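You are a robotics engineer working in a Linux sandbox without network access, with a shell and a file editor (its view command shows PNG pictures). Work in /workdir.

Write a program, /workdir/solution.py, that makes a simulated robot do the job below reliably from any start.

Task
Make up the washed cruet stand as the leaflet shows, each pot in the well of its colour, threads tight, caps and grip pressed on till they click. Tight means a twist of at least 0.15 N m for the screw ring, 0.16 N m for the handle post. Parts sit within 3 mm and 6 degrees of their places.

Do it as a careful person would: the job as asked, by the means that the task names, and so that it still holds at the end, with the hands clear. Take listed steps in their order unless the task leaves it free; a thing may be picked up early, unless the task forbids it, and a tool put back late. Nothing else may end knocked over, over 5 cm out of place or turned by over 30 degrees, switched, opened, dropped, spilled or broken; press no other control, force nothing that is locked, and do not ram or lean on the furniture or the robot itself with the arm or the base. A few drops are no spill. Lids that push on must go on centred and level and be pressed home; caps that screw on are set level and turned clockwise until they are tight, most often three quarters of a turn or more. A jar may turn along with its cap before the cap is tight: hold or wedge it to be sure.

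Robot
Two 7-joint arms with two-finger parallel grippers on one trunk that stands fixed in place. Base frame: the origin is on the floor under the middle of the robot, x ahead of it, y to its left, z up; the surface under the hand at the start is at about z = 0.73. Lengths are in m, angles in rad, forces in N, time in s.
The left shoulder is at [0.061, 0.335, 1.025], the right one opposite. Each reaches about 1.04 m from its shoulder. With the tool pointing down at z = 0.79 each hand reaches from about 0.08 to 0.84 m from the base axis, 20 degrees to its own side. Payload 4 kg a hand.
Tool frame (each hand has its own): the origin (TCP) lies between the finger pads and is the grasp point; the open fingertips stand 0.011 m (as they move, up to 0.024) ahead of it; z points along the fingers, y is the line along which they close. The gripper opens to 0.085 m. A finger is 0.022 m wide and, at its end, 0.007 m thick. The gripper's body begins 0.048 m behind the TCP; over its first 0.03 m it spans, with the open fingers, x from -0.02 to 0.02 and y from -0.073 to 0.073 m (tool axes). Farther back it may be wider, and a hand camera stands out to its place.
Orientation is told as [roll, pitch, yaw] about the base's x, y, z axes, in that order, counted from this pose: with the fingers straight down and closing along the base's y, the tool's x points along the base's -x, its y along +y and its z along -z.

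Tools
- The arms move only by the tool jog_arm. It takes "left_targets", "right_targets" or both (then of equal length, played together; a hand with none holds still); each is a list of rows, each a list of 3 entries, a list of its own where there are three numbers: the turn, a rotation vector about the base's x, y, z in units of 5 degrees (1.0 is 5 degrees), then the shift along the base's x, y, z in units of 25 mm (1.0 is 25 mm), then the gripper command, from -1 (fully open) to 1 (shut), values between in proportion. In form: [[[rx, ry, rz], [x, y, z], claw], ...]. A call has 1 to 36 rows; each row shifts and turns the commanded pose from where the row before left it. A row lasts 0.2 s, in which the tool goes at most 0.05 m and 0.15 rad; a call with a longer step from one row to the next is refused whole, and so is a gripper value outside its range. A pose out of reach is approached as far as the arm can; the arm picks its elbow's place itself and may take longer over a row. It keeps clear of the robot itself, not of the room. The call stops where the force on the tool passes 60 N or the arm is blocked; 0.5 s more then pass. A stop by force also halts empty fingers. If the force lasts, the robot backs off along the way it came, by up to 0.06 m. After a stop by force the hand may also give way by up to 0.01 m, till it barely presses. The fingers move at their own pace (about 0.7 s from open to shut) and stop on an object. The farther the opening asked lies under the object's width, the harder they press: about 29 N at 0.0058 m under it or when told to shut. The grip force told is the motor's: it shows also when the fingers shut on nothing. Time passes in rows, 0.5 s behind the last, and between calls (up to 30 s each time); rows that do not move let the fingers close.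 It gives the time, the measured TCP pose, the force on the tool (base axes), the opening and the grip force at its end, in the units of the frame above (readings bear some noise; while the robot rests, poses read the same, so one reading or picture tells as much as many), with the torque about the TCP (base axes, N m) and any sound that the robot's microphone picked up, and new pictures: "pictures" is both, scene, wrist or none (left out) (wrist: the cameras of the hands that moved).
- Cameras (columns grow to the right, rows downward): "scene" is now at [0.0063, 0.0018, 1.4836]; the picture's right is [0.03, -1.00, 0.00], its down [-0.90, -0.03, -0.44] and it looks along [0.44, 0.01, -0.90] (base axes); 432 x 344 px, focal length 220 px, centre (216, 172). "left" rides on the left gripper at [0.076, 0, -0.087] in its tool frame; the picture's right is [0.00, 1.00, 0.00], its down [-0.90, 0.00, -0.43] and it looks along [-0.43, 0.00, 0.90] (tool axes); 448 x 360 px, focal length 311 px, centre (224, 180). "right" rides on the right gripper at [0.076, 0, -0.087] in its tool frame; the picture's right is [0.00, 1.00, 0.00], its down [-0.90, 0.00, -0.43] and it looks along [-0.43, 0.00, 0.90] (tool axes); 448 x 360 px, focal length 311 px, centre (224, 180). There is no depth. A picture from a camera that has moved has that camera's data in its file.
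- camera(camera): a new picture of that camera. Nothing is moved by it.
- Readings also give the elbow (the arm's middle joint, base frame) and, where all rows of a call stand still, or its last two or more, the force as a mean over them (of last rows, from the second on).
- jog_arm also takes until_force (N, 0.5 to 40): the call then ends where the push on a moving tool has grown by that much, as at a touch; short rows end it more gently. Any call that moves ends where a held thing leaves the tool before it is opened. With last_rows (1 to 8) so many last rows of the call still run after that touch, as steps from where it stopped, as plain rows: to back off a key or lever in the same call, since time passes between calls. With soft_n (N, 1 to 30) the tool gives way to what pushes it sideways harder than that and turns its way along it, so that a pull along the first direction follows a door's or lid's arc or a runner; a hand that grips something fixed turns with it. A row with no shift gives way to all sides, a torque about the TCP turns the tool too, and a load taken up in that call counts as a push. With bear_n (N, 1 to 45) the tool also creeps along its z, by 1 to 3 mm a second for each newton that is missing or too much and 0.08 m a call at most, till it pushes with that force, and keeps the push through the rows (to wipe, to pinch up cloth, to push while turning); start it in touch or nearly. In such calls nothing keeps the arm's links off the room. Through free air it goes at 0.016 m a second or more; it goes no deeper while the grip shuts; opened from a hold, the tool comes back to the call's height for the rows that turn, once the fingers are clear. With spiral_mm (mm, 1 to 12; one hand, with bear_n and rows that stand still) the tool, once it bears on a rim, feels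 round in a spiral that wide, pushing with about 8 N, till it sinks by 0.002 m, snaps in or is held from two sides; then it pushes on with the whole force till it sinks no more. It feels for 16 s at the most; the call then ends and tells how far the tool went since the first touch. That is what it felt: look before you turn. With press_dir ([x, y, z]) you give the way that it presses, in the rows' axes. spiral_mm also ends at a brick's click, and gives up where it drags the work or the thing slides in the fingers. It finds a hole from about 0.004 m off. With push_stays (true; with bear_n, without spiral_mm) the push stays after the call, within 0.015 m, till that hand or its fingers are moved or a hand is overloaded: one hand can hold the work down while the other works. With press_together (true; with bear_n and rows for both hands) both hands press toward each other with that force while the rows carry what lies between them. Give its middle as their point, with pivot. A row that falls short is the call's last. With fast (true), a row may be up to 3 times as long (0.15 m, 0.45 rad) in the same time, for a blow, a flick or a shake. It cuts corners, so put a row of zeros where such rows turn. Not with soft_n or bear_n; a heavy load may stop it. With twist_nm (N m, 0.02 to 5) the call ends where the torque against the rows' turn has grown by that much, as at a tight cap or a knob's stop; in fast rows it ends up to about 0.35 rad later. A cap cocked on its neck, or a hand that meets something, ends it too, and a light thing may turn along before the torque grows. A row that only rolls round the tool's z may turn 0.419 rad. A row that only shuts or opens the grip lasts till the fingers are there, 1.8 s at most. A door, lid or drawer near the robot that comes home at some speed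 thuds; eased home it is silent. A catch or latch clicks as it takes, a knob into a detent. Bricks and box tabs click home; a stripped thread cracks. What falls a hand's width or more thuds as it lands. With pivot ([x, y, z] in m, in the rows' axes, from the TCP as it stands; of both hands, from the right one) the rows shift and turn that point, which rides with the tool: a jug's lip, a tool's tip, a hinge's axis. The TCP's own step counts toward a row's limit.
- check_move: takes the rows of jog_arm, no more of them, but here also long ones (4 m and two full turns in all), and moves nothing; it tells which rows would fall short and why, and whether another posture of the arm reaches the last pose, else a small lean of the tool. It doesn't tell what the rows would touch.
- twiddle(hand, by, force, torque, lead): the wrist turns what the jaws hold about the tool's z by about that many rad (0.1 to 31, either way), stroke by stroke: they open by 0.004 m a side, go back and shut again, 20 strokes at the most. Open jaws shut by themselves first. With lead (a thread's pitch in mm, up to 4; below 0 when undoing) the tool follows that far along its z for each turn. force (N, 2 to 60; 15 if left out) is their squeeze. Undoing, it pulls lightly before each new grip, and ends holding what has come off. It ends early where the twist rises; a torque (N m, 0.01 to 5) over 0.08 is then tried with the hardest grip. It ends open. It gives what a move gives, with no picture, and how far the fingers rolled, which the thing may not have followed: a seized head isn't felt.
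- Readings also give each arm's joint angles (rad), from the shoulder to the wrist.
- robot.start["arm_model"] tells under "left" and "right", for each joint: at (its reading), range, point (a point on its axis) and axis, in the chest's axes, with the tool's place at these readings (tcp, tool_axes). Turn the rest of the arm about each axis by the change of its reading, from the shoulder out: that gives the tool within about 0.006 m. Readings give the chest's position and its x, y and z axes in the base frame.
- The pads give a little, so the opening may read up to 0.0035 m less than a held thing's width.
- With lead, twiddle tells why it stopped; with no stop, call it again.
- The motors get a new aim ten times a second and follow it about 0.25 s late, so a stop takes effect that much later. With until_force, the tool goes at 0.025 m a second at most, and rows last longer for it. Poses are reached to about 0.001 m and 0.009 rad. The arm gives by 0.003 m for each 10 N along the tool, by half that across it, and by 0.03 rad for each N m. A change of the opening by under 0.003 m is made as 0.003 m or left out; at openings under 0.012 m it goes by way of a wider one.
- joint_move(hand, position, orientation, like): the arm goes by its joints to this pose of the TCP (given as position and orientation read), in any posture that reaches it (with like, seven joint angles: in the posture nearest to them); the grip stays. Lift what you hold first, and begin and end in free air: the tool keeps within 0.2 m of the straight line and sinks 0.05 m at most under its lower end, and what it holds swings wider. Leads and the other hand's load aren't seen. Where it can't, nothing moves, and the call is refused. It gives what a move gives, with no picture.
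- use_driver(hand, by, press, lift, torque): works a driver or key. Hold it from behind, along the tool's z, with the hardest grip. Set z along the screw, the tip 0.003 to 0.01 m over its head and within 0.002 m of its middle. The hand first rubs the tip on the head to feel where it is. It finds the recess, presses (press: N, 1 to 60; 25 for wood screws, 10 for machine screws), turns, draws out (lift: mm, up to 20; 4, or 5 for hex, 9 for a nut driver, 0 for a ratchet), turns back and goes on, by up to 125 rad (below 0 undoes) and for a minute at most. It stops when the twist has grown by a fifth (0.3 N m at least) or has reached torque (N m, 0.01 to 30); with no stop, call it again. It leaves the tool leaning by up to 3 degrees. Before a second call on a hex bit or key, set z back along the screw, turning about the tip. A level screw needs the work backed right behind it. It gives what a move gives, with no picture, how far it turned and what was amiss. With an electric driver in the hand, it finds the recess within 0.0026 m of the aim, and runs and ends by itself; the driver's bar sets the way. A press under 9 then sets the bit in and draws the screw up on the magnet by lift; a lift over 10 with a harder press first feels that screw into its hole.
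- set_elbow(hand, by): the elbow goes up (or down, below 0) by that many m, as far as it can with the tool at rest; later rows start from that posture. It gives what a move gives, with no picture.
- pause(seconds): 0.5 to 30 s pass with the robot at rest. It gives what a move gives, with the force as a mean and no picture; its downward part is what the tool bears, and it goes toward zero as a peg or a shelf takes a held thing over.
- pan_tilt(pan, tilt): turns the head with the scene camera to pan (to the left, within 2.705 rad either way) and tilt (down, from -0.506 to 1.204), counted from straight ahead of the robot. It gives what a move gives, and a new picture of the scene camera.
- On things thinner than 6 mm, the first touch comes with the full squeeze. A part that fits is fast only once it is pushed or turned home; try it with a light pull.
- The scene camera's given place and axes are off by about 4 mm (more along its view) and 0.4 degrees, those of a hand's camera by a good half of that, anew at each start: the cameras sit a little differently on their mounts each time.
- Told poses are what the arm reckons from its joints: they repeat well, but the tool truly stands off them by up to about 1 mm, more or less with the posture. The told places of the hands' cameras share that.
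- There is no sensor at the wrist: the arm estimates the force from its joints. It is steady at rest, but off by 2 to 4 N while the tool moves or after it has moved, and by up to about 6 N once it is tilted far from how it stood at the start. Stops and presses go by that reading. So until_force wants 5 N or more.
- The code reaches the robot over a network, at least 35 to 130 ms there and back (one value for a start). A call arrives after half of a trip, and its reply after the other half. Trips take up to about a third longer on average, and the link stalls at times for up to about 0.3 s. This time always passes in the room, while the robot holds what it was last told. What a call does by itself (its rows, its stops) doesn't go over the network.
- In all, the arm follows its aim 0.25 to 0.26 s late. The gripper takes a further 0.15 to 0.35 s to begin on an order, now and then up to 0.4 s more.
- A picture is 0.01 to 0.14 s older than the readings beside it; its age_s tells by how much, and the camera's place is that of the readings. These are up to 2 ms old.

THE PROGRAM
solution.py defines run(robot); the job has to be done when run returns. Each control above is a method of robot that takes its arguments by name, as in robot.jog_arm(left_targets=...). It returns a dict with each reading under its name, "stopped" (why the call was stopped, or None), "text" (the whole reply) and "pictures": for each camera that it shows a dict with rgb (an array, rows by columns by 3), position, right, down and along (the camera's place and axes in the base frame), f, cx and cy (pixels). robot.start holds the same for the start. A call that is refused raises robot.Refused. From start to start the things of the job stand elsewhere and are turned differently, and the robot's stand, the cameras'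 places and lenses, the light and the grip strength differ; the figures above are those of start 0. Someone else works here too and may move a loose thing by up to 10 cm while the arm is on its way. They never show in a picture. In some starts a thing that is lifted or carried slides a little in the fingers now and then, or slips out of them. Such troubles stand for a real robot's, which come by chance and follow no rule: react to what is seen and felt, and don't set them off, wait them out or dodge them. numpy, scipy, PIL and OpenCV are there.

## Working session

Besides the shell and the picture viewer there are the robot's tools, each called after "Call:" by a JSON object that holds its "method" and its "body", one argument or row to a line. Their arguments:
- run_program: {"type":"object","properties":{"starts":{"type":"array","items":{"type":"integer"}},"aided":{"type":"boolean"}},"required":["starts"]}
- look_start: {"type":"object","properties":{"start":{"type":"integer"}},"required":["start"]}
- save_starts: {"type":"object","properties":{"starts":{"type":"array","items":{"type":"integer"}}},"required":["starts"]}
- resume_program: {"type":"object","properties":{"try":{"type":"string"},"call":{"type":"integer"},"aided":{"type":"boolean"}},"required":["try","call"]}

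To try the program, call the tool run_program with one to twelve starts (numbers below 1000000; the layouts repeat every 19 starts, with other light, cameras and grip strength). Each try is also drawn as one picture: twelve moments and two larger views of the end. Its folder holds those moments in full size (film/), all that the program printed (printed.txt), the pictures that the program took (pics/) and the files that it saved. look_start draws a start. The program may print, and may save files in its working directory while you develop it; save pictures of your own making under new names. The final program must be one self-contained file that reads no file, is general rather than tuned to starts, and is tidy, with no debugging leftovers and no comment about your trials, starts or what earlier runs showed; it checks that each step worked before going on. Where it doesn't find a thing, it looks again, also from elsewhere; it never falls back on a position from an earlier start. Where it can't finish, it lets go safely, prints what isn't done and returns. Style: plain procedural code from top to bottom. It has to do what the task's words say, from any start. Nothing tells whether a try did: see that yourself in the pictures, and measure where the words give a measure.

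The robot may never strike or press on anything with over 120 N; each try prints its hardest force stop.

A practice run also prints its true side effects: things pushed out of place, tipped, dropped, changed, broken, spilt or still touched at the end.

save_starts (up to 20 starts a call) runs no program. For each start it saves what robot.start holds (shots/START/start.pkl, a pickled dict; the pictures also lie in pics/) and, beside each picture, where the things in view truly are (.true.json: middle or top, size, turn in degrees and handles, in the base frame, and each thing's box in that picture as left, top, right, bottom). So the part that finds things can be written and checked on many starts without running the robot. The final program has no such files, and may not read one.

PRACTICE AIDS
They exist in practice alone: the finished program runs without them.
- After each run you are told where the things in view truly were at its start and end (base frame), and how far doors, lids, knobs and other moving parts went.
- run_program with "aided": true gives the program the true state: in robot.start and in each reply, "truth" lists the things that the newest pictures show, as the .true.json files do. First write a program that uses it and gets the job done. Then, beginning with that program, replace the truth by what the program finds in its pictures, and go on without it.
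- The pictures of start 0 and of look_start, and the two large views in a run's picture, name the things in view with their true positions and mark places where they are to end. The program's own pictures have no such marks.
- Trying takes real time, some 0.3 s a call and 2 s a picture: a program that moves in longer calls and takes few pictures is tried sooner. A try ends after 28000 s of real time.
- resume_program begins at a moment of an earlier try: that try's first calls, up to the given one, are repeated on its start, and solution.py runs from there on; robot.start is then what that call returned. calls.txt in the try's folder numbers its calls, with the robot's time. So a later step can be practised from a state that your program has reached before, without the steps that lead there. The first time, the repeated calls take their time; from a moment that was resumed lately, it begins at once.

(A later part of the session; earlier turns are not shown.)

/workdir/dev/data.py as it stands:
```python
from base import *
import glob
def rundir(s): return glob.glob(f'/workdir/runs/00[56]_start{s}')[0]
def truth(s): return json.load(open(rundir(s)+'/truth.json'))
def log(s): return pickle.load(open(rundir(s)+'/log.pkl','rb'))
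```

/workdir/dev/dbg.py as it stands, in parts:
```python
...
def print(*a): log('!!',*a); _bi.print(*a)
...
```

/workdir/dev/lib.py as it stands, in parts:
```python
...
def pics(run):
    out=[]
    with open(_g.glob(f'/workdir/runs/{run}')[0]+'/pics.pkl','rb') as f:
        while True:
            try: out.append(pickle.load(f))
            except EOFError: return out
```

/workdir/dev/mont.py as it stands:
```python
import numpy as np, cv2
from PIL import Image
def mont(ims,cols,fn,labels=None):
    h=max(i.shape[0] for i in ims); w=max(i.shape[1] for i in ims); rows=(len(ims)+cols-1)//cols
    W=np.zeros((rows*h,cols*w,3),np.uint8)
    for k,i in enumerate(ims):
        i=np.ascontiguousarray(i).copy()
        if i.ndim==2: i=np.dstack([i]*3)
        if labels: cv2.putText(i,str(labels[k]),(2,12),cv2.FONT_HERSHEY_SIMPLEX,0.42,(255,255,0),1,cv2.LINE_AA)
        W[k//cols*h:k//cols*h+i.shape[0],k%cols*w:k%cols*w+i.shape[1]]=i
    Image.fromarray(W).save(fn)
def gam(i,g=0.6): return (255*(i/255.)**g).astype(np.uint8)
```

```bash
cd /workdir; grep -v '^   #' runs/019_start8/out.txt | cut -c1-190 | head -150
```

```text
 first_look: tray [420.7 -9.4] 270.16 est-true [0.7 0.6] 0.16 shares [0.51, 0.66, 0.91, 0.77, 0.55, 0.35]
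   steel post [351.1 -379.5 738.1] sh 0.66 sc 5.0 tilt 0.0
   green cruet [559.5 313.4 737.5] sh 0.74 sc 6.0 tilt 0.0/0.0 est-true [0.5 0.4 -0.5] yaw 70.0
   brown cruet [314.8 271.2 738.1] sh 0.61 sc 3.9 tilt 0.0/0.0 est-true [-0.2 -0.8 0.1] yaw 72.0
   blue shaker [556.3 -468.4 737.6] sh 0.77 sc 6.1 tilt 0.0/0.0 est-true [1.3 0.6 -0.4] yaw -163.0
   white shaker [571.2 -343.1 738.1] sh 0.67 sc 4.5 tilt 0.0/0.0 est-true [1.2 0.9 0.1] yaw 82.0
   red chilli pot [445.8 364.9 738.2] sh 0.55 sc 3.9 tilt 0.0/0.0 est-true [-0.2 -0.1 0.2] yaw -1.0
   yellow toothpick pot [369.2 -465.5 738.7] sh 0.63 sc 4.4 tilt 0.0/0.0 est-true [1.2 0.5 0.7] yaw -106.0
   steel liner [407.0 251.9 738.2] sh 0.59 sc 3.8 tilt 0.0/0.0 est-true [-0.0 -0.1 0.2] yaw 81.0
   steel pourer [522.6 399.0 738.8] sh 0.45 sc 1.5 tilt 0.0/0.0 est-true [0.6 -0.0 0.8] yaw -87.0
   steel pourer [570.6 413.6 738.7] sh 0.41 sc 1.0 tilt 0.0/0.0 est-true [0.6 0.6 0.7] yaw 76.0
   steel sifter [551.1 -96.0 738.5] sh 0.59 sc 2.6 tilt 0.0/0.0 est-true [1.1 1.0 1.0] yaw -11.0
   steel sifter [324.9 -301.7 738.2] sh 0.54 sc 2.2 tilt 0.0/0.0 est-true [0.9 0.3 0.7] yaw -122.0
   black ring [551.4 -276.1 738.7] sh 0.81 sc 6.0 tilt 0.0/0.0 est-true [1.4 0.9 0.3] yaw -87.0
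   black ring [302.9 -115.8 738.8] sh 0.69 sc 4.5 tilt 0.0/0.0 est-true [-247.1 161.2 0.4] yaw -87.0
   red dust cap [352.4 394.7 738.3] sh 0.74 sc 4.6 tilt 0.0/0.0 est-true [-0.6 -0.3 0.3] yaw 98.0
   red dust cap [391.7 448.7 738.3] sh 0.73 sc 4.4 tilt 0.0/0.0 est-true [-0.3 -0.3 0.3] yaw -107.0
   brown grip [494.4 -436.2 738.5] sh 0.68 sc 3.9 tilt 0.0
   red lid [336.7 187.2 738.5] sh 0.57 sc 3.8 tilt 0.0/0.0 est-true [-0.3 0.2 0.5] yaw -112.0
   yellow cap [278.4 -183.7 738.2] sh 0.71 sc 4.1 tilt 0.0 (15.0s)
STEP steel post stud
 choose_hold: steel post [351.1 -379.5 738.1] sh 0.66 sc 5.0 tilt 0.0 right cost 0.0 polar None tool 0 
 settle: steel post [351.0 -379.5 737.9] sh 0.62 sc 4.4 tilt 0.0 
 settle: steel post [350.9 -379.5 737.7] sh 0.57 sc 3.6 tilt 0.0 
 fit_in_hand: True [0.58, 0.36, 0.38, 0.1, 0.14] post grip [0.7 1.2 129.1] ax 0.3 tilt 0.2 
 follow_tray: True [0.87] [421.0 -9.0] 270.19 est-true [1.0 1.0] 0.19 
 fit_in_hand: True [0.5, 0.38, 0.37, 0.15, 0.1] post grip [0.2 0.6 129.1] ax 0.3 tilt 0.1 
 follow_tray: True [0.88] [420.6 -9.7] 270.24 est-true [0.6 0.3] 0.24 
 insert: foot over seat [0.3 -0.8 5.0] 
 touch_top: post 0.8 
 follow_tray: True [0.78] [421.2 -9.1] 269.99 est-true [1.2 0.9] -0.01 
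 shows_seated: True 0.63 tilt 0.0 
STEP green cruet green
 choose_hold: green cruet [559.5 313.4 737.5] sh 0.74 sc 6.0 tilt 0.0/0.0 est-true [0.5 0.4 -0.5] yaw 70.0 left cost 0.4 polar None tool 0 
 settle: green cruet [559.3 313.8 737.8] sh 0.63 sc 4.5 tilt 0.0/0.0 est-true [0.3 0.8 -0.2] yaw 70.0 
 settle: green cruet [559.4 314.1 738.0] sh 0.59 sc 3.6 tilt 0.0/0.0 est-true [0.4 1.1 0.0] yaw 70.0 
 fit_in_hand: True [0.51, 0.26, 0.3, 0.16, 0.22] cruet grip [0.0 -0.2 64.8] ax -0.0 tilt 0.1/0.0 est-true [0.9 0.4 1.0] yaw 70.0 
 follow_tray: True [0.79] [421.3 -9.4] 269.89 est-true [1.3 0.6] -0.11 
 fit_in_hand: True [0.45, 0.25, 0.39, 0.19, 0.35] cruet grip [-0.0 -0.2 65.5] ax 0.2 tilt 0.1/0.0 est-true [1.8 1.1 -0.2] yaw 70.0 
 follow_tray: True [0.79] [421.2 -8.6] 270.04 est-true [1.2 1.4] 0.04 
 insert: foot over seat [0.3 0.1 -0.1] 
 follow_tray: True [0.77] [421.4 -9.0] 269.96 est-true [1.4 1.0] -0.04 
 shows_seated: True 0.5 tilt 0.0/0.0 est-true [1.4 0.9 0.0] yaw 70.0 
STEP brown cruet brown
 choose_hold: brown cruet [314.8 271.2 738.1] sh 0.61 sc 3.9 tilt 0.0/0.0 est-true [-0.2 -0.8 0.1] yaw 72.0 right cost 0.4 polar None tool 0 
 settle: brown cruet [314.7 271.6 737.9] sh 0.51 sc 2.7 tilt 0.0/0.0 est-true [-0.3 -0.4 -0.1] yaw 72.0 
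 settle: brown cruet [314.9 272.7 736.9] sh 0.43 sc 2.0 tilt 0.0/0.0 est-true [-0.1 0.7 -1.1] yaw 72.0 
 fit_in_hand: True [0.39, 0.18, 0.25, 0.15, 0.16] cruet grip [0.8 -1.3 64.2] ax 0.5 tilt 0.4/0.0 est-true [0.3 1.4 -1.1] yaw 72.0 
 follow_tray: True [0.85] [421.8 -9.5] 270.04 est-true [1.8 0.5] 0.04 
 fit_in_hand: True [0.45, 0.23, 0.41, 0.2, 0.35] cruet grip [0.9 -1.2 63.2] ax 0.4 tilt 0.2/0.0 est-true [1.1 0.6 0.4] yaw 71.0 
 follow_tray: True [0.75] [421.6 -9.1] 269.94 est-true [1.6 0.9] -0.06 
 insert: foot over seat [-0.2 0.5 0.1] 
 follow_tray: True [0.8] [421.7 -9.2] 270.06 est-true [1.7 0.8] 0.06 
 shows_seated: True 0.49 tilt 0.0/0.0 est-true [0.7 -0.2 0.0] yaw 71.0 
STEP blue shaker blue
 choose_hold: blue shaker [556.3 -468.4 737.6] sh 0.77 sc 6.1 tilt 0.0/0.0 est-true [1.3 0.6 -0.4] yaw -163.0 right cost 0.0 polar None tool 0 
 settle: blue shaker [556.6 -468.2 738.0] sh 0.60 sc 3.5 tilt 0.0/0.0 est-true [1.6 0.8 -0.0] yaw -163.0 
 settle: blue shaker [556.4 -468.1 737.9] sh 0.59 sc 3.6 tilt 0.0/0.0 est-true [1.4 0.9 -0.1] yaw -163.0 
 fit_in_hand: True [0.57, 0.29, 0.34, 0.21, 0.17] shaker grip [-0.5 -1.1 54.3] ax -0.4 tilt 0.4/0.0 est-true [0.8 0.8 0.7] yaw -163.0 
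 follow_tray: True [0.86] [421.8 -9.0] 270.08 est-true [1.8 1.0] 0.08 
 fit_in_hand: True [0.48, 0.32, 0.34, 0.24, 0.36] shaker grip [-0.5 -1.0 54.4] ax -0.4 tilt 0.4/0.0 est-true [0.5 0.7 -0.0] yaw -163.0 
 follow_tray: True [0.75] [421.6 -8.8] 270.02 est-true [1.6 1.2] 0.02 
 insert: foot over seat [0.4 -0.2 0.1] 
 follow_tray: True [0.79] [421.7 -9.1] 270.05 est-true [1.7 0.9] 0.05 
 shows_seated: True 0.54 tilt 0.0/0.0 est-true [0.7 -0.1 0.0] yaw -163.0 
STEP white shaker white
 choose_hold: white shaker [571.2 -343.1 738.1] sh 0.67 sc 4.5 tilt 0.0/0.0 est-true [1.2 0.9 0.1] yaw 82.0 right cost 0.0 polar None tool 0 
 settle: white shaker [571.2 -343.1 738.0] sh 0.64 sc 4.4 tilt 0.0/0.0 est-true [1.2 0.9 -0.0] yaw 82.0 
 settle: white shaker [571.2 -343.0 737.5] sh 0.62 sc 4.4 tilt 0.0/0.0 est-true [1.2 1.0 -0.5] yaw 82.0 
 fit_in_hand: True [0.66, 0.36, 0.24, 0.28, 0.19] shaker grip [-0.1 -1.1 53.7] ax -0.4 tilt 0.4/0.0 est-true [0.5 0.3 -0.3] yaw 82.0 
 follow_tray: True [0.77] [422.4 -9.0] 270.09 est-true [2.4 1.0] 0.09 
 fit_in_hand: True [0.57, 0.36, 0.45, 0.26, 0.35] shaker grip [-0.2 -1.2 53.2] ax -0.5 tilt 0.1/0.0 est-true [1.4 0.5 0.1] yaw 82.0 
 follow_tray: True [0.68] [422.0 -8.7] 270.00 est-true [2.0 1.3] 0.00 
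 insert: foot over seat [0.3 0.6 0.3] 
 follow_tray: True [0.7] [421.9 -8.7] 270.00 est-true [1.9 1.3] -0.00 
 shows_seated: True 0.56 tilt 0.0/0.0 est-true [-0.1 1.3 0.0] yaw 82.0 
STEP red chilli pot red
 choose_hold: red chilli pot [445.8 364.9 738.2] sh 0.55 sc 3.9 tilt 0.0/0.0 est-true [-0.2 -0.1 0.2] yaw -1.0 left cost 0.4 polar None tool 0 
 settle: red chilli pot [445.6 365.3 737.6] sh 0.55 sc 3.8 tilt 0.0/0.0 est-true [-0.4 0.3 -0.4] yaw -1.0 
 settle: red chilli pot [445.3 365.8 737.7] sh 0.52 sc 3.4 tilt 0.0/0.0 est-true [-0.7 0.8 -0.3] yaw -1.0 
 fit_in_hand: True [0.54, 0.36, 0.3, 0.2, 0.28] chilli pot grip [-0.1 -0.5 45.7] ax -0.4 tilt 0.5/0.0 est-true [-0.3 1.0 0.6] yaw -1.0 
 follow_tray: True [0.78] [420.8 -8.5] 269.90 est-true [0.8 1.5] -0.10 
 fit_in_hand: True [0.43, 0.28, 0.29, 0.19, 0.28] chilli pot grip [-0.1 -0.4 46.1] ax -0.3 tilt 0.2/1.0 est-true [0.2 0.6 -0.1] yaw -1.0 
 follow_tray: True [0.73] [420.4 -8.0] 270.27 est-true [0.4 2.0] 0.27 
 insert: foot over seat [0.2 0.0 -0.0] 
 follow_tray: True [0.74] [420.9 -8.1] 270.03 est-true [-0.1 1.9] 0.03 
 shows_seated: True 0.55 tilt 0.0/0.0 est-true [-0.0 0.8 0.0] yaw 0.0 
STEP yellow toothpick pot yellow
 choose_hold: yellow toothpick pot [369.2 -465.5 738.7] sh 0.63 sc 4.4 tilt 0.0/0.0 est-true [1.2 0.5 0.7] yaw -106.0 right cost 0.6 polar None tool 0 
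 settle: yellow toothpick pot [369.3 -465.7 738.1] sh 0.60 sc 3.8 tilt 0.0/0.0 est-true [1.3 0.3 0.1] yaw -106.0 
 settle: yellow toothpick pot [369.5 -465.5 738.1] sh 0.56 sc 3.3 tilt 0.0/0.0 est-true [1.5 0.5 0.1] yaw -106.0 
 fit_in_hand: True [0.66, 0.36, 0.25, 0.26, 0.21] toothpick pot grip [-0.5 -1.2 56.7] ax 0.4 tilt 0.4/0.0 est-true [-0.8 2.1 -1.3] yaw -16.0 
 follow_tray: True [0.78] [421.5 -8.7] 270.02 est-true [0.5 1.3] 0.02 
 fit_in_hand: True [0.53, 0.3, 0.47, 0.3, 0.37] toothpick pot grip [-0.4 -1.1 57.1] ax 0.5 tilt 0.1/1.0 est-true [-0.4 1.4 -2.0] yaw -17.0 
 follow_tray: True [0.69] [421.6 -8.8] 269.98 est-true [0.6 1.2] -0.02 
 insert: foot over seat [-0.2 0.1 -2.0] 
 follow_tray: True [0.74] [421.6 -8.7] 270.02 est-true [0.6 1.3] 0.02 
 shows_seated: True 0.6 tilt 0.0/0.0 est-true [0.6 1.2 -0.0] yaw -15.0 
STEP steel liner red
 choose_hold: steel liner [407.0 251.9 738.2] sh 0.59 sc 3.8 tilt 0.0/0.0 est-true [-0.0 -0.1 0.2] yaw 81.0 right cost 0.0 polar None tool 0 
 settle: steel liner [408.1 253.0 738.6] sh 0.56 sc 3.2 tilt 0.0/0.0 est-true [1.1 1.0 0.6] yaw 81.0 
 settle: steel liner [408.1 252.9 738.5] sh 0.56 sc 3.3 tilt 0.0/0.0 est-true [1.1 0.9 0.5] yaw 81.0 
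 fit_in_hand: True [0.48, 0.33, 0.36, 0.24, 0.23] liner grip [-1.8 -0.5 67.4] ax 0.2 tilt 0.3/0.0 est-true [-0.8 1.5 -2.6] yaw 81.0 
 follow_tray: True [0.74] [421.6 -8.5] 270.00 est-true [0.6 1.5] 0.00 
 fit_in_hand: True [0.55, 0.33, 0.43, 0.26, 0.36] liner grip [-0.5 -0.5 64.2] ax -0.4 tilt 0.5/0.0 est-true [0.7 0.6 0.3] yaw 81.0 
 follow_tray: True [0.73] [421.3 -8.8] 270.02 est-true [0.3 1.2] 0.02 
 insert: foot over seat [1.1 1.1 -0.1] 
 follow_tray: True [0.72] [421.6 -8.7] 270.00 est-true [0.6 1.3] -0.00 
 shows_seated: True 0.66 tilt 0.0/0.0 est-true [0.6 0.3 -0.0] yaw 81.0 
STEP steel pourer green
 choose_hold: steel pourer [522.6 399.0 738.8] sh 0.45 sc 1.5 tilt 0.0/0.0 est-true [0.6 -0.0 0.8] yaw -87.0 left cost 0.8 polar None tool 0 
 settle: steel pourer [521.9 400.0 738.6] sh 0.57 sc 2.3 tilt 0.0/0.0 est-true [-0.1 1.0 0.6] yaw -87.0 
 settle: steel pourer [521.5 400.3 738.5] sh 0.47 sc 1.7 tilt 0.0/0.0 est-true [-0.5 1.3 0.5] yaw -87.0 
 fit_in_hand: True [0.54, 0.38, 0.46, 0.38, 0.21] pourer grip [-1.9 -0.8 36.2] ax 0.3 tilt 0.1/0.0 est-true [-1.3 -1.0 -3.1] yaw -87.0 
 follow_tray: True [0.72] [420.8 -8.6] 270.05 est-true [-0.2 1.4] 0.05 
 fit_in_hand: True [0.53, 0.41, 0.36, 0.34, 0.24] pourer grip [-1.7 -0.5 36.0] ax 0.0 tilt 0.1/0.0 est-true [-0.9 -0.9 -2.5] yaw -87.0 
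 follow_tray: True [0.72] [420.8 -8.7] 270.07 est-true [-0.2 1.3] 0.07 
 insert: foot over seat [-0.3 -1.2 -2.7] 
 follow_tray: True [0.71] [420.8 -8.6] 270.13 est-true [-0.2 1.4] 0.13 
 shows_seated: True 0.52 tilt 0.0/0.0 est-true [0.0 0.5 -0.0] yaw -87.0 
STEP steel pourer brown
 choose_hold: steel pourer [570.6 413.6 738.7] sh 0.41 sc 1.0 tilt 0.0/0.0 est-true [0.6 0.6 0.7] yaw 76.0 left cost 0.0 polar None tool 0 
 settle: steel pourer [569.0 414.0 737.8] sh 0.47 sc 1.7 tilt 0.0/0.0 est-true [-1.0 1.0 -0.2] yaw 76.0 
 settle: steel pourer [568.8 413.7 737.1] sh 0.53 sc 2.2 tilt 0.0/0.0 est-true [-1.2 0.7 -0.9] yaw 76.0 
 fit_in_hand: True [0.44, 0.39, 0.42, 0.31, 0.28] pourer grip [-1.4 -0.4 33.5] ax -0.7 tilt 0.6/1.0 est-true [-0.8 -0.6 -1.2] yaw 76.0 
 follow_tray: True [0.67] [421.0 -9.0] 270.07 est-true [0.0 1.0] 0.07 
 fit_in_hand: True [0.47, 0.37, 0.37, 0.39, 0.19] pourer grip [-1.2 -0.3 33.5] ax -0.6 tilt 0.2/2.0 est-true [-1.2 -0.8 -1.5] yaw 76.0 
 follow_tray: True [0.66] [420.8 -9.0] 270.14 est-true [-0.2 1.0] 0.14 
 insert: foot over seat [-0.0 -0.6 -0.6] 
 follow_tray: True [0.68] [420.7 -8.9] 270.12 est-true [-0.3 1.1] 0.12 
 shows_seated: True 0.69 tilt 0.0/0.0 est-true [-0.5 0.2 -0.0] yaw 72.0 
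STEP steel sifter blue
 choose_hold: steel sifter [551.1 -96.0 738.5] sh 0.59 sc 2.6 tilt 0.0/0.0 est-true [1.1 1.0 1.0] yaw -11.0 left cost 0.0 polar None tool 0 
 settle: steel sifter [550.9 -95.7 738.7] sh 0.61 sc 2.5 tilt 0.0/0.0 est-true [0.9 1.3 1.2] yaw -11.0 
 settle: steel sifter [550.8 -95.5 738.6] sh 0.56 sc 2.1 tilt 0.0/0.0 est-true [0.8 1.5 1.1] yaw -11.0 
 fit_in_hand: True [0.62, 0.47, 0.54, 0.5, 0.3] sifter grip [-0.7 -0.1 31.5] ax -0.4 tilt 0.3/1.0 est-true [0.7 0.2 0.1] yaw -11.0 
 follow_tray: True [0.68] [421.3 -9.1] 270.02 est-true [0.3 0.9] 0.02 
 fit_in_hand: True [0.61, 0.6, 0.55, 0.49, 0.32] sifter grip [-0.8 -0.5 31.6] ax -0.7 tilt 0.3/1.0 est-true [0.3 1.2 0.2] yaw -11.0 
 follow_tray: True [0.66] [421.1 -8.6] 270.06 est-true [0.1 1.4] 0.06 
 insert: foot over seat [0.8 -0.4 0.3] 
 follow_tray: True [0.69] [421.0 -8.7] 270.03 est-true [-0.0 1.3] 0.03 
 shows_seated: True 0.66 tilt 0.0/0.0 est-true [-1.1 1.2 0.5] yaw -10.0 
STEP steel sifter white
 choose_hold: steel sifter [324.9 -301.7 738.2] sh 0.54 sc 2.2 tilt 0.0/0.0 est-true [0.9 0.3 0.7] yaw -122.0 left cost 0.1 polar None tool 0 
 settle: steel sifter [324.6 -301.5 737.4] sh 0.81 sc 3.7 tilt 0.0/0.0 est-true [0.6 0.5 -0.1] yaw -122.0 
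 settle: steel sifter [324.6 -301.4 737.0] sh 0.85 sc 4.1 tilt 0.0/0.0 est-true [0.6 0.6 -0.5] yaw -122.0 
 fit_in_hand: True [0.63, 0.61, 0.58, 0.49, 0.34] sifter grip [0.6 -0.2 29.8] ax -0.0 tilt 0.1/0.0 est-true [-0.1 1.0 0.3] yaw -122.0 
 follow_tray: True [0.67] [421.2 -9.2] 270.03 est-true [0.2 0.8] 0.03 
 fit_in_hand: True [0.61, 0.58, 0.51, 0.46, 0.33] sifter grip [-0.0 -0.5 30.3] ax -0.6 tilt 0.7/0.0 est-true [-0.4 0.5 -0.2] yaw -122.0 
 follow_tray: True [0.69] [421.2 -8.8] 269.95 est-true [0.2 1.2] -0.05 
```

View /workdir/runs/019_start8/film.png

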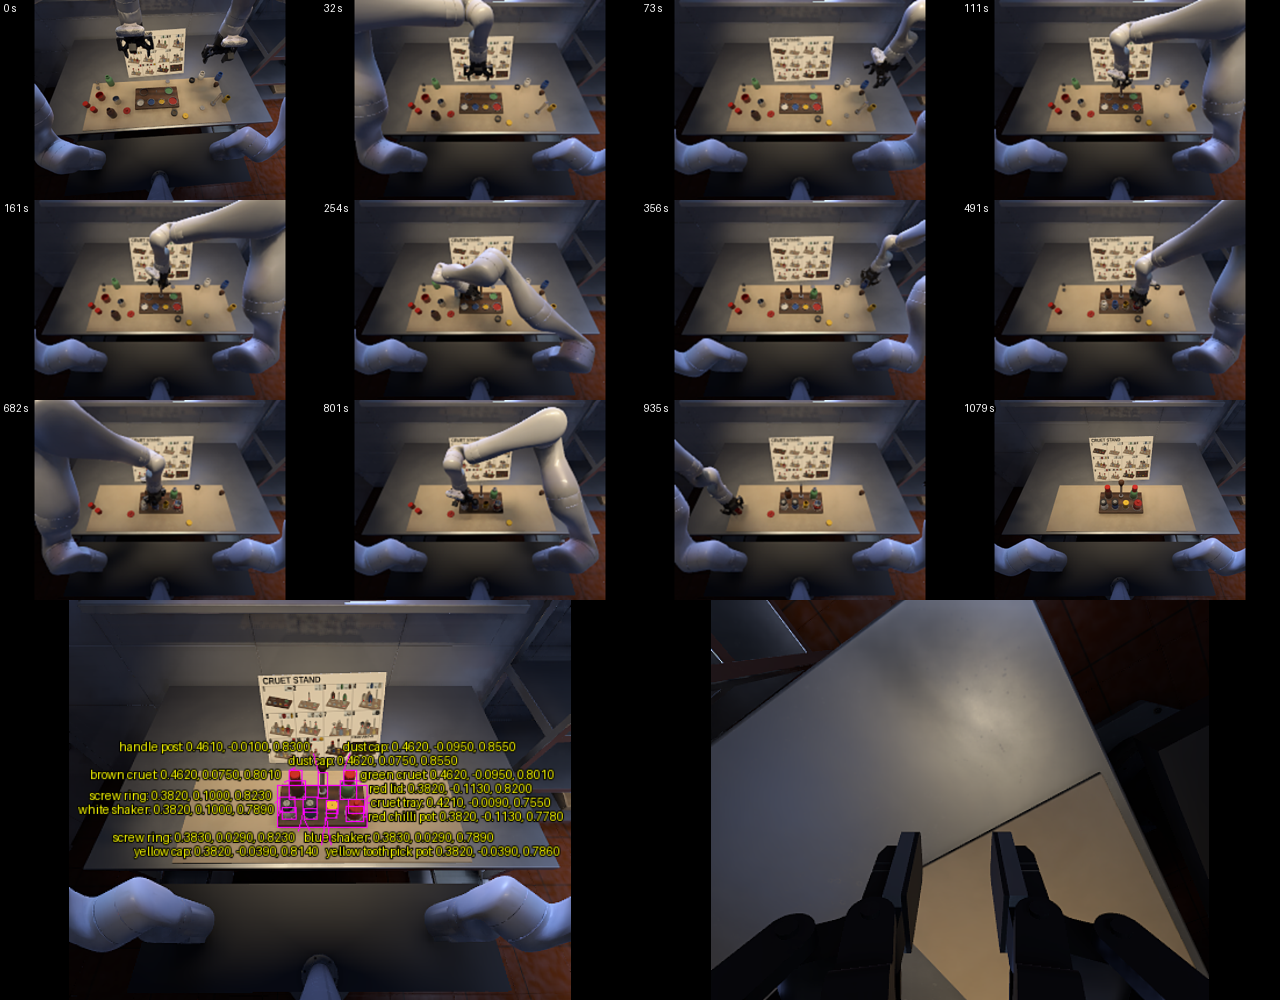

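```bash
cd /workdir && awk '/STEP black ring blue/,/STEP black ring white/' runs/019_start8/out.txt | sed 's/ q\[[^]]*\]//' | cut -c1-230
```

```text
STEP black ring blue
 choose_hold: black ring [302.9 -115.8 738.8] sh 0.69 sc 4.5 tilt 0.0/0.0 est-true [-247.1 161.2 0.4] yaw -87.0 left cost 0.1 polar None tool 0 
   #222 598s pick_up  l n9 p[0.3022 -0.1153 0.9478] o[0.0 0.002 -2.789] F[-1.1 0.4 -1.7] M[-0.16 -0.06 -0.1] w54.7 {'pictures': 'wrist'} 
 settle: black ring [303.2 -115.3 738.7] sh 0.68 sc 4.0 tilt 0.0/0.0 est-true [-246.8 161.7 0.3] yaw -87.0 
   #223 600s pick_up  l n5 p[0.3025 -0.1148 0.8008] o[0.003 -0.002 -2.794] F[-0.2 -0.2 0.3] M[0.18 -0.01 0.01] w54.7 {'pictures': 'wrist'} 
 settle: black ring [303.3 -114.9 739.0] sh 0.61 sc 3.6 tilt 0.0/0.0 est-true [-246.7 162.1 0.6] yaw -87.0 
   #224 603s pick_up  l n8 p[0.3029 -0.1143 0.7661] o[0.003 -0.002 -2.794] F[1.1 -0.2 -0.2] M[-0.1 0.26 0.08] w54.7 {'until_force': 8} 
   #225 605s pick_up  l n1 p[0.3036 -0.1142 0.7658] o[0.003 0.0 -2.794] F[1.5 -0.4 -0.6] M[-0.08 0.26 0.0] w41.0  
   #226 607s line_up  l n10 p[0.382 0.0294 0.9524] o[0.002 0.0 -2.616] F[-0.4 -1.5 -0.8] M[0.09 -0.14 -0.2] w41.0 {'pictures': 'wrist'} 
 fit_in_hand: True [0.65, 0.53, 0.64, 0.33, 0.2] ring grip [-0.3 -0.6 26.0] ax -0.4 tilt 0.4/0.0 est-true [-168.5 306.8 188.0] yaw -87.0 
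 follow_tray: True [0.71] [421.3 -9.0] 270.08 est-true [0.3 1.0] 0.08 
   #227 609s line_up  l n3 p[0.3814 0.0282 0.8682] o[-0.002 0.005 -2.616] F[1.6 -1.2 -0.9] M[0.13 0.29 0.04] w41.0 {'pictures': 'wrist'} 
 fit_in_hand: True [0.56, 0.52, 0.47, 0.32, 0.28] ring grip [-0.3 -0.5 26.8] ax -0.6 tilt 0.4/0.0 est-true [-169.0 305.6 103.0] yaw -87.0 
 follow_tray: True [0.68] [421.2 -8.6] 270.07 est-true [0.2 1.4] 0.07 
   #228 610s line_up  l n1 p[0.3819 0.0289 0.8663] o[0.003 0.012 -2.616] F[1.2 -1.1 -1.2] M[0.01 0.17 -0.04] w41.0  
   #229 612s insert  l n8 p[0.3811 0.0299 0.8475] o[0.002 0.012 -2.616] F[1.2 0.0 -0.6] M[0.14 0.07 0.14] w41.0 {'until_force': 6} ['stopped in row 8 (left hand): the force on the tool changed by as much as was asked']
   #230 614s insert  l n7 p[0.3816 0.0296 0.8473] o[0.004 0.014 -2.616] F[-0.5 2.0 9.3] M[0.21 0.26 0.14] w41.0 {'bear_n': 9} 
 insert: foot over seat [0.3 0.7 7.5] 
   #231 617s wind  l n8 p[0.3813 0.0296 0.8472] o[0.0 0.0 -1.997] F[-0.2 -2.3 -0.8] M[0.14 -0.11 0.03] w52.6  
   #232 619s wind  l n2 p[0.3815 0.0293 0.8466] o[0.002 -0.002 -1.995] F[0.2 -2.5 -0.9] M[0.33 -0.03 -0.06] w40.7  
   #233 626s wind  l n32 p[0.3816 0.0295 0.8453] o[0.002 0.003 0.297] F[-0.2 -0.5 9.1] M[0.54 0.21 0.04] w40.7 {'bear_n': 8} 
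   #234 632s wind  l n28 p[0.3815 0.03 0.8462] o[0.0 0.0 -2.592] F[0.0 -1.6 -2.1] M[0.14 -0.08 -0.07] w51.8  
   #235 634s wind  l n2 p[0.3816 0.0293 0.8456] o[0.0 0.0 -2.593] F[0.4 -1.6 -1.3] M[0.09 -0.11 -0.05] w42.1  
   #236 642s wind  l n32 p[0.3821 0.0286 0.844] o[0.004 -0.002 -0.304] F[0.4 0.9 8.3] M[0.02 0.06 -0.04] w42.1 {'bear_n': 8} 
   #237 649s wind  l n32 p[0.381 0.0289 0.8451] o[0.002 -0.001 -2.67] F[2.1 -0.6 -3.0] M[-0.01 0.34 0.1] w51.8  
   #238 651s wind  l n2 p[0.3808 0.0291 0.8441] o[0.0 -0.001 -2.672] F[1.7 -0.5 -2.7] M[-0.03 0.26 0.06] w40.3  
   #239 658s wind  l n32 p[0.3816 0.0288 0.8426] o[0.0 0.005 -0.382] F[-0.1 2.0 9.5] M[-0.14 0.18 -0.21] w40.3 {'bear_n': 8} 
   #240 666s wind  l n32 p[0.3813 0.0293 0.8425] o[-0.005 0.002 -2.649] F[0.3 0.3 -2.1] M[-0.01 -0.02 -0.08] w51.8  
   #241 668s wind  l n2 p[0.3815 0.0289 0.8426] o[-0.005 0.003 -2.653] F[0.4 -0.1 -2.0] M[0.03 -0.06 -0.05] w41.8  
   #242 675s wind  l n32 p[0.3819 0.0288 0.841] o[0.0 0.0 -0.369] F[-0.6 1.7 8.2] M[0.14 -0.14 -0.15] w41.8 {'bear_n': 8} 
   #243 682s wind  l n32 p[0.3809 0.0289 0.841] o[0.005 0.0 -2.64] F[0.9 -0.5 -2.1] M[0.0 0.13 -0.1] w51.8  
   #244 684s wind  l n2 p[0.3811 0.0299 0.8413] o[0.005 0.0 -2.642] F[0.3 -0.9 -2.0] M[-0.05 -0.06 -0.09] w41.8  
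   #245 691s wind  l n32 p[0.3827 0.0289 0.8396] o[0.0 -0.004 -0.356] F[-0.8 0.3 8.9] M[-0.04 -0.05 0.04] w41.8 {'bear_n': 8} 
   #246 699s wind  l n32 p[0.3811 0.0295 0.8399] o[-0.002 0.001 -2.628] F[-0.3 0.1 -2.4] M[0.09 -0.03 0.03] w52.9  
   #247 701s wind  l n2 p[0.3818 0.029 0.84] o[0.0 0.001 -2.63] F[-0.5 0.1 -2.6] M[-0.05 0.0 -0.08] w40.7  
   #248 708s wind  l n32 p[0.3817 0.0292 0.8397] o[-0.002 -0.003 -0.344] F[1.6 0.6 5.1] M[0.06 0.36 -0.03] w40.7 {'bear_n': 8} 
   #249 709s wind  l n2 p[0.3817 0.0293 0.8398] o[-0.002 -0.002 -0.346] F[2.1 -1.4 -3.4] M[0.07 0.2 -0.13] w51.8  
   #250 716s touch_top  l n25 p[0.3814 0.0294 0.8701] o[0.002 0.005 2.88] F[1.6 -1.1 -3.0] M[-0.03 0.26 -0.05] w28.1  
   #251 718s touch_top  l n7 p[0.3808 0.0294 0.8563] o[0.002 0.005 2.88] F[1.4 -0.5 -0.2] M[-0.16 0.21 0.12] w28.1 {'until_force': 6} ['stopped in row 6 (left hand): the force on the tool changed by as much as was asked']
   #252 720s touch_top  l n7 p[0.381 0.029 0.8561] o[0.002 0.005 2.881] F[0.0 1.1 7.5] M[-0.09 0.27 0.13] w28.1 {'bear_n': 8} 
 touch_top: ring 0.6 
   #253 725s tighten_ring  l n17 p[0.3821 0.0268 0.8535] o[-0.004 0.023 2.483] F[-2.6 3.4 41.8] M[0.37 0.21 -0.11] w34.9 {'bear_n': 40} 
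   #254 726s lift_off  l n1 p[0.3801 0.0302 0.8689] o[0.0 0.006 2.482] F[-0.1 -0.6 -2.2] M[-0.11 -0.19 -0.18] w24.8  ['stopped in row 1 (left hand): the held thing left the tool; the commanded pose is now the measured one']
   #255 726s lift_off  l n1 p[0.3824 0.0268 0.8678] o[0.0 0.002 2.484] F[-0.3 0.7 -1.9] M[-0.27 0.07 -0.19] w28.4  
   #256 728s touch_top  l n5 p[0.3814 0.0295 0.8699] o[0.002 0.0 2.88] F[1.1 -0.5 -2.4] M[-0.03 0.13 0.02] w28.4  
   #257 730s touch_top  l n7 p[0.3814 0.0293 0.8563] o[0.002 0.0 2.88] F[0.9 0.3 0.3] M[-0.03 0.12 0.0] w28.4 {'until_force': 6} ['stopped in row 6 (left hand): the force on the tool changed by as much as was asked']
   #258 732s touch_top  l n7 p[0.3815 0.029 0.8562] o[0.0 0.0 2.88] F[-0.6 1.8 7.9] M[0.04 0.19 0.06] w28.4 {'bear_n': 8} 
 touch_top: ring 0.7 
   #259 736s tighten_ring  l n17 p[0.3827 0.0262 0.8563] o[0.0 0.017 2.484] F[-1.6 1.9 40.2] M[0.44 0.56 -0.03] w22.0 {'bear_n': 40} 
   #260 737s lift_off  l n1 p[0.3791 0.0309 0.8719] o[0.0 0.007 2.484] F[1.8 -1.2 -2.9] M[0.1 0.05 0.01] w23.0  ['stopped in row 1 (left hand): the held thing left the tool; the commanded pose is now the measured one']
   #261 738s lift_off  l n1 p[0.383 0.0263 0.8698] o[0.002 0.007 2.485] F[0.5 0.4 -1.1] M[-0.17 0.12 -0.16] w28.1  
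   #262 740s touch_top  l n5 p[0.3812 0.0288 0.8693] o[0.004 0.007 2.885] F[2.3 -0.2 -1.0] M[-0.07 0.11 0.08] w28.1  
   #263 742s touch_top  l n7 p[0.3811 0.0293 0.8565] o[0.003 0.007 2.883] F[2.7 -0.3 -0.4] M[-0.05 0.35 -0.05] w28.4 {'until_force': 6} ['stopped in row 7 (left hand): the force on the tool changed by as much as was asked']
   #264 744s touch_top  l n7 p[0.3811 0.0289 0.8563] o[0.002 0.007 2.883] F[0.9 1.5 9.2] M[0.05 0.45 -0.05] w28.4 {'bear_n': 8} 
 touch_top: ring 0.8 
   #265 749s tighten_ring  l n17 p[0.3825 0.0256 0.8564] o[0.007 0.023 2.482] F[-4.0 0.6 41.9] M[0.2 0.5 0.0] w21.6 {'bear_n': 40} 
   #266 749s lift_off  l n1 p[0.3796 0.03 0.8716] o[0.0 0.007 2.484] F[0.8 0.4 -3.0] M[-0.04 0.05 -0.22] w28.1  
   #267 751s view_of  l n3 p[0.3798 0.0303 0.9487] o[-0.002 0.009 2.482] F[1.3 -2.6 -1.8] M[0.39 0.08 -0.05] w85.0  
   #268 753s view_of  l n4 p[0.4137 -0.0014 0.9488] o[0.0 0.002 2.388] F[0.8 -0.6 -1.9] M[0.03 0.14 -0.04] w85.0 {'pictures': 'wrist'} 
 follow_tray: True [0.65] [421.6 -9.3] 270.07 est-true [0.6 0.7] 0.07 
 shows_seated: True 0.67 tilt 0.0/0.0 est-true [-168.4 305.7 74.6] yaw -87.0 
STEP black ring white
```

```bash
cd /workdir && grep -v '^   #' runs/019_start7/out.txt | cut -c1-200 | sed -n '1,60p' | grep -v "^   [a-z]* .* sc [2-9]"
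```

```text
 first_look: tray [420.9 89.9] 270.16 est-true [0.9 -0.1] 0.16 shares [0.64, 0.69, 0.96, 0.67, 0.51, 0.45]
   green cruet lost
   steel pourer [511.2 321.5 739.0] sh 0.42 sc 1.3 tilt 0.0/0.0 est-true [0.2 1.5 1.0] yaw 77.0
   steel pourer [305.1 441.1 738.8] sh 0.39 sc 1.2 tilt 0.0/0.0 est-true [-0.9 0.1 0.8] yaw -34.0
   steel sifter [347.7 -164.2 737.4] sh 0.43 sc 1.4 tilt 0.0/0.0 est-true [1.7 -2.2 -0.1] yaw 167.0
STEP steel post stud
 choose_hold: steel post [351.2 -281.0 738.9] sh 0.59 sc 4.1 tilt 0.0 right cost 0.0 polar None tool 0 
 settle: steel post [350.9 -280.9 738.5] sh 0.58 sc 3.9 tilt 0.0 
 settle: steel post [350.8 -281.1 737.9] sh 0.55 sc 3.3 tilt 0.0 
 fit_in_hand: True [0.59, 0.34, 0.36, 0.14, 0.12] post grip [-0.2 0.0 128.8] ax 0.3 tilt 0.4 
 follow_tray: True [0.82] [421.5 88.8] 270.26 est-true [1.5 -1.2] 0.26 
 fit_in_hand: True [0.55, 0.41, 0.38, 0.18, 0.1] post grip [-0.5 0.5 128.7] ax 0.2 tilt 0.1 
 follow_tray: True [0.83] [421.5 89.0] 270.11 est-true [1.5 -1.0] 0.11 
 insert: foot over seat [0.2 -0.5 5.5] 
 touch_top: post 1.1 
 follow_tray: True [0.78] [421.7 89.0] 269.65 est-true [1.7 -1.0] 0.65 
 shows_seated: True 0.65 tilt 0.0 
STEP green cruet green
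```

```bash
cd /workdir && cat > dev/mz.py <<'EOF'
import re,sys,glob,numpy as np,collections
D=collections.defaultdict(list)
for f in [g for a in sys.argv[1:] for g in glob.glob(f'runs/{a}*/out.txt')]:
    step=None;k=0
    for l in open(f):
        if l.startswith('STEP'): step=l.split()[2];k=0;t=0
        m=re.search(r'#\d+ \d+s (\w+) +(\w) n(\d+) .* F\[(.*?)\] M\[(.*?)\] w([\d.]+)',l)
        if not m or step not in('ring','post'): continue
        who,h,n,F,M,w=m.groups(); M=float(M.split()[2])
        if who=='wind' and 'bear_n' in l: k+=1; D[step,'wind',min(k,8)].append(M)
        elif who=='wind' and int(n)>5: D[step,'back'].append(M)
        elif who=='tighten_ring': t+=1; D[step,'tight',t].append(M); D[step,'w',t].append(float(w))
        elif who=='touch_top' and 'bear_n' in l: D[step,'touch'].append(M)
for k in sorted(D,key=str): print(k,len(D[k]),'%.3f sd %.3f'%(np.mean(D[k]),np.std(D[k])))
EOF
python3 dev/mz.py 019; cat > dev/rel.py <<'EOF'
from lib import *
import sys,glob
for d in sorted(g for a in sys.argv[1:] for g in glob.glob(f'runs/{a}*')):
    P=pics(d[5:]); tray=None; out=[]
    for e in P:
        T=e['truth'] or []
        if e['who'] not in('line_up','view_of','let_go'): continue
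        s=[]
        for t in T:
            if t['name']=='handle post' and t['centre'][2]>.82: s.append('post %d z%.1f'%(t['yaw'],t['centre'][2]*1000))
            if 'shaker' in t['name'] and t['centre'][2]>.785:
                for u in T:
                    if u['name']=='screw ring' and np.hypot(*(np.array(u['centre'])-t['centre'])[:2])<.005: s.append('%s %d rel %d z%.1f'%(t['name'][0],t['yaw'],(u['yaw']-t['yaw'])%360,u['centre'][2]*1000))
        if s and (not out or out[-1][1]!=s): out.append((e['n'],s))
    print(d); [print('  ',o) for o in out[:14]]
EOF
python3 dev/rel.py 019; ls runs/019_start8; grep -h -i "post" runs/017*/out.txt | cut -c1-160 | head -30
```

```text
('post', 'back') 32 -0.033 sd 0.081
('post', 'touch') 4 0.037 sd 0.062
('post', 'wind', 1) 4 -0.050 sd 0.047
('post', 'wind', 2) 4 0.030 sd 0.068
('post', 'wind', 3) 4 0.062 sd 0.107
('post', 'wind', 4) 4 0.065 sd 0.104
('post', 'wind', 5) 4 -0.033 sd 0.051
('post', 'wind', 6) 4 -0.020 sd 0.047
('post', 'wind', 7) 4 0.155 sd 0.053
('post', 'wind', 8) 4 0.147 sd 0.134
('ring', 'back') 36 -0.011 sd 0.116
('ring', 'tight', 1) 6 0.030 sd 0.122
('ring', 'tight', 2) 6 0.083 sd 0.139
('ring', 'tight', 3) 6 0.050 sd 0.117
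('ring', 'touch') 18 0.068 sd 0.107
('ring', 'w', 1) 6 31.567 sd 4.943
('ring', 'w', 2) 6 33.850 sd 7.459
('ring', 'w', 3) 6 27.050 sd 4.826
('ring', 'wind', 1) 6 -0.013 sd 0.039
('ring', 'wind', 2) 6 0.020 sd 0.099
('ring', 'wind', 3) 6 -0.028 sd 0.123
('ring', 'wind', 4) 6 -0.027 sd 0.111
('ring', 'wind', 5) 6 0.027 sd 0.078
('ring', 'wind', 6) 6 0.037 sd 0.062
runs/019_start10
   (276, ['w -84 rel 2 z933.0'])
   (277, ['w -84 rel 2 z850.0'])
   (319, ['w -19 rel 350 z823.0'])
   (350, ['w -19 rel 350 z823.0', 'b 9 rel 66 z823.0'])
runs/019_start2
   (261, ['b -36 rel 265 z933.0'])
   (262, ['b -36 rel 265 z850.0'])
   (304, ['b 19 rel 251 z823.0'])
   (309, ['w -104 rel 144 z935.0', 'b 19 rel 251 z823.0'])
   (310, ['w -104 rel 144 z850.0', 'b 19 rel 251 z823.0'])
   (352, ['b 19 rel 251 z823.0'])
   (364, ['w -41 rel 131 z823.0', 'b 19 rel 251 z823.0'])
   (389, ['w -41 rel 131 z823.0', 'b 19 rel 252 z823.0'])
runs/019_start7
runs/019_start8
   (274, ['w 82 rel 241 z934.0'])
   (275, ['w 82 rel 241 z851.0'])
   (317, ['w 144 rel 228 z823.0'])
calls.txt
film
film.png
out.txt
pics
pics.pkl
printed.txt
solution.py
PICK handle post right room 0.218
PLACE handle post room 0.092 tcp home z 0.8839
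TRUTH post [0.46, -0.01, 0.835] [0.761, 0.908] -50.0 0 tray [0.42, -0.01, 0.755] -90.0 REL 320.0
TRUTH post [0.46, -0.01, 0.834] [0.761, 0.908] 173.0 0 tray [0.42, -0.01, 0.755] -90.0 REL 97.0
TRUTH post [0.46, -0.01, 0.834] [0.76, 0.907] 36.0 0 tray [0.42, -0.01, 0.755] -90.0 REL 234.0
TRUTH post [0.46, -0.01, 0.833] [0.76, 0.907] -102.0 0 tray [0.42, -0.01, 0.755] -90.0 REL 12.0
TRUTH post [0.46, -0.01, 0.833] [0.759, 0.906] 121.0 0 tray [0.42, -0.01, 0.755] -90.0 REL 149.0
TRUTH post [0.46, -0.01, 0.832] [0.759, 0.906] -16.0 0 tray [0.42, -0.01, 0.755] -90.0 REL 286.0
TRUTH post [0.46, -0.01, 0.832] [0.758, 0.905] -154.0 0 tray [0.42, -0.01, 0.755] -90.0 REL 64.0
TRUTH post [0.46, -0.01, 0.831] [0.758, 0.905] 69.0 0 tray [0.42, -0.01, 0.755] -90.0 REL 201.0
TRUTH post [0.46, -0.01, 0.831] [0.757, 0.904] -67.0 0 tray [0.42, -0.01, 0.755] -90.0 REL 337.0
TRUTH post [0.46, -0.01, 0.83] [0.757, 0.904] 157.0 0 tray [0.42, -0.01, 0.755] -90.0 REL 113.0
TRUTH post [0.46, -0.01, 0.83] [0.756, 0.903] 21.0 0 tray [0.42, -0.01, 0.755] -90.0 REL 249.0
TRUTH post [0.46, -0.01, 0.83] [0.756, 0.903] -36.0 0 tray [0.42, -0.01, 0.755] -90.0 REL 306.0
TRUTH post [0.46, -0.01, 0.83] [0.756, 0.903] -36.0 0 tray [0.42, -0.01, 0.755] -90.0 REL 306.0
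TRUTH post [0.46, -0.01, 0.83] [0.756, 0.903] -36.0 0 tray [0.42, -0.01, 0.755] -90.0 REL 306.0
TRUTH post [0.46, -0.01, 0.83] [0.756, 0.903] -37.0 0 tray [0.42, -0.01, 0.755] -90.0 REL 307.0
TRUTH post [0.46, -0.01, 0.83] [0.756, 0.903] -37.0 0 tray [0.42, -0.01, 0.755] -90.0 REL 307.0
TRUTH post [0.46, -0.01, 0.83] [0.756, 0.903] -37.0 0 tray [0.42, -0.01, 0.755] -90.0 REL 307.0
TRUTH post [0.46, -0.01, 0.83] [0.756, 0.903] -37.0 0 tray [0.42, -0.01, 0.755] -90.0 REL 307.0
TRUTH post [0.46, -0.01, 0.83] [0.756, 0.903] -50.0 0 tray [0.42, -0.01, 0.755] -90.0 REL 320.0
TRUTH post [0.46, -0.01, 0.83] [0.756, 0.903] -50.0 0 tray [0.42, -0.01, 0.755] -90.0 REL 320.0
TRUTH post [0.46, -0.01, 0.83] [0.756, 0.903] -50.0 0 tray [0.42, -0.01, 0.755] -90.0 REL 320.0
TRUTH post [0.46, -0.01, 0.83] [0.756, 0.903] -50.0 0 tray [0.42, -0.01, 0.755] -90.0 REL 320.0
TRUTH post [0.46, -0.01, 0.83] [0.756, 0.903] -50.0 0 tray [0.42, -0.01, 0.755] -90.0 REL 320.0
TRUTH post [0.46, -0.01, 0.83] [0.756, 0.903] -50.0 0 tray [0.42, -0.01, 0.755] -90.0 REL 320.0
```

```bash
cd /workdir && rm -f view/*.png; cat > dev/v7.py <<'EOF'
from lib import *
P=pics('019_start7'); ims=[gam(e['pic']['rgb'],.7) for e in P[1:8]]
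print([ (e['n'],e['cam']) for e in P[:9]])
ims.append(np.zeros_like(ims[0]))
cv2.imwrite('view/a.png',np.vstack([np.hstack(ims[:4]),np.hstack(ims[4:8])])[...,::-1])
EOF
python3 dev/v7.py
```

```text
[(3, 'scene'), (4, 'left'), (5, 'left'), (6, 'left'), (7, 'left'), (8, 'left'), (9, 'left'), (10, 'left'), (12, 'right')]
```

```bash
cd /workdir && ls runs; for r in runs/01[3-6]*; do echo $r; wc -l $r/out.txt; done; cat dev/exp3.py | cut -c1-220
```

```text
002_start1
003_start7
004_start7
005_start0
005_start1
005_start10
005_start11
005_start2
005_start3
005_start4
005_start5
005_start6
005_start7
005_start8
005_start9
006_start12
006_start13
006_start14
006_start15
006_start16
006_start17
006_start18
007_start27
007_start8
008_start5
008_start8
009_start8
010_start8
011_start8
012_start8
013_start8
014_start8
015_start8
016_start8
017_start8
018_start20
019_start10
019_start2
019_start7
019_start8
runs/013_start8
14 runs/013_start8/out.txt
runs/014_start8
101 runs/014_start8/out.txt
runs/015_start8
87 runs/015_start8/out.txt
runs/016_start8
42 runs/016_start8/out.txt
def tr(job,names=('screw ring','white shaker')):
    T={t['name']:t for t in job.now['truth'] if t['name'] in names and t['centre'][1]>0.06}
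    a,b=T.get('screw ring'),T.get('white shaker')
    if a and b: log('TRUTH ring',a['centre'],a['foot_top_z'],a['yaw'],a['tilt'],'shaker',b['yaw'],'REL',(b['yaw']-a['yaw']-181)%360)
def run(robot):
    job=mkjob(robot,8); h='right'; g='left'; job.claw[h]=0; job.claw[g]=0
    p,R0=job.aim[h]
    for tq in (0.08,0.12,0.15,0.15,0.2,0.25):
        jog(job,h,straight(job.aim[h],p,turn_z(0.12)@R0),pictures='wrist'); tr(job); job.aim[h]=(job.aim[h][0],turn_z(0.12)@R0); R=job.aim[h][1]
        r=jog(job,h,[(job.aim[h][0],turn_z(-0.012*k)@R) for k in range(1,37)],twist_nm=tq,pictures='wrist'); log('TWIST',tq,r['stopped']); tr(job)
        job.aim[h]=pose(job,h)
    for tq in (0.15,0.2):
        jog(job,h,straight(job.aim[h],p,turn_z(0.2)@R0),pictures='wrist'); tr(job)
        r=ask(job,'twiddle',hand=h,by=0.9,force=30,torque=tq); job.aim[h]=pose(job,h); log('TWIDDLE',tq,r['stopped']); set_fingers(job,h,0,pictures='wrist'); tr(job); R0=job.aim[h][1]
```

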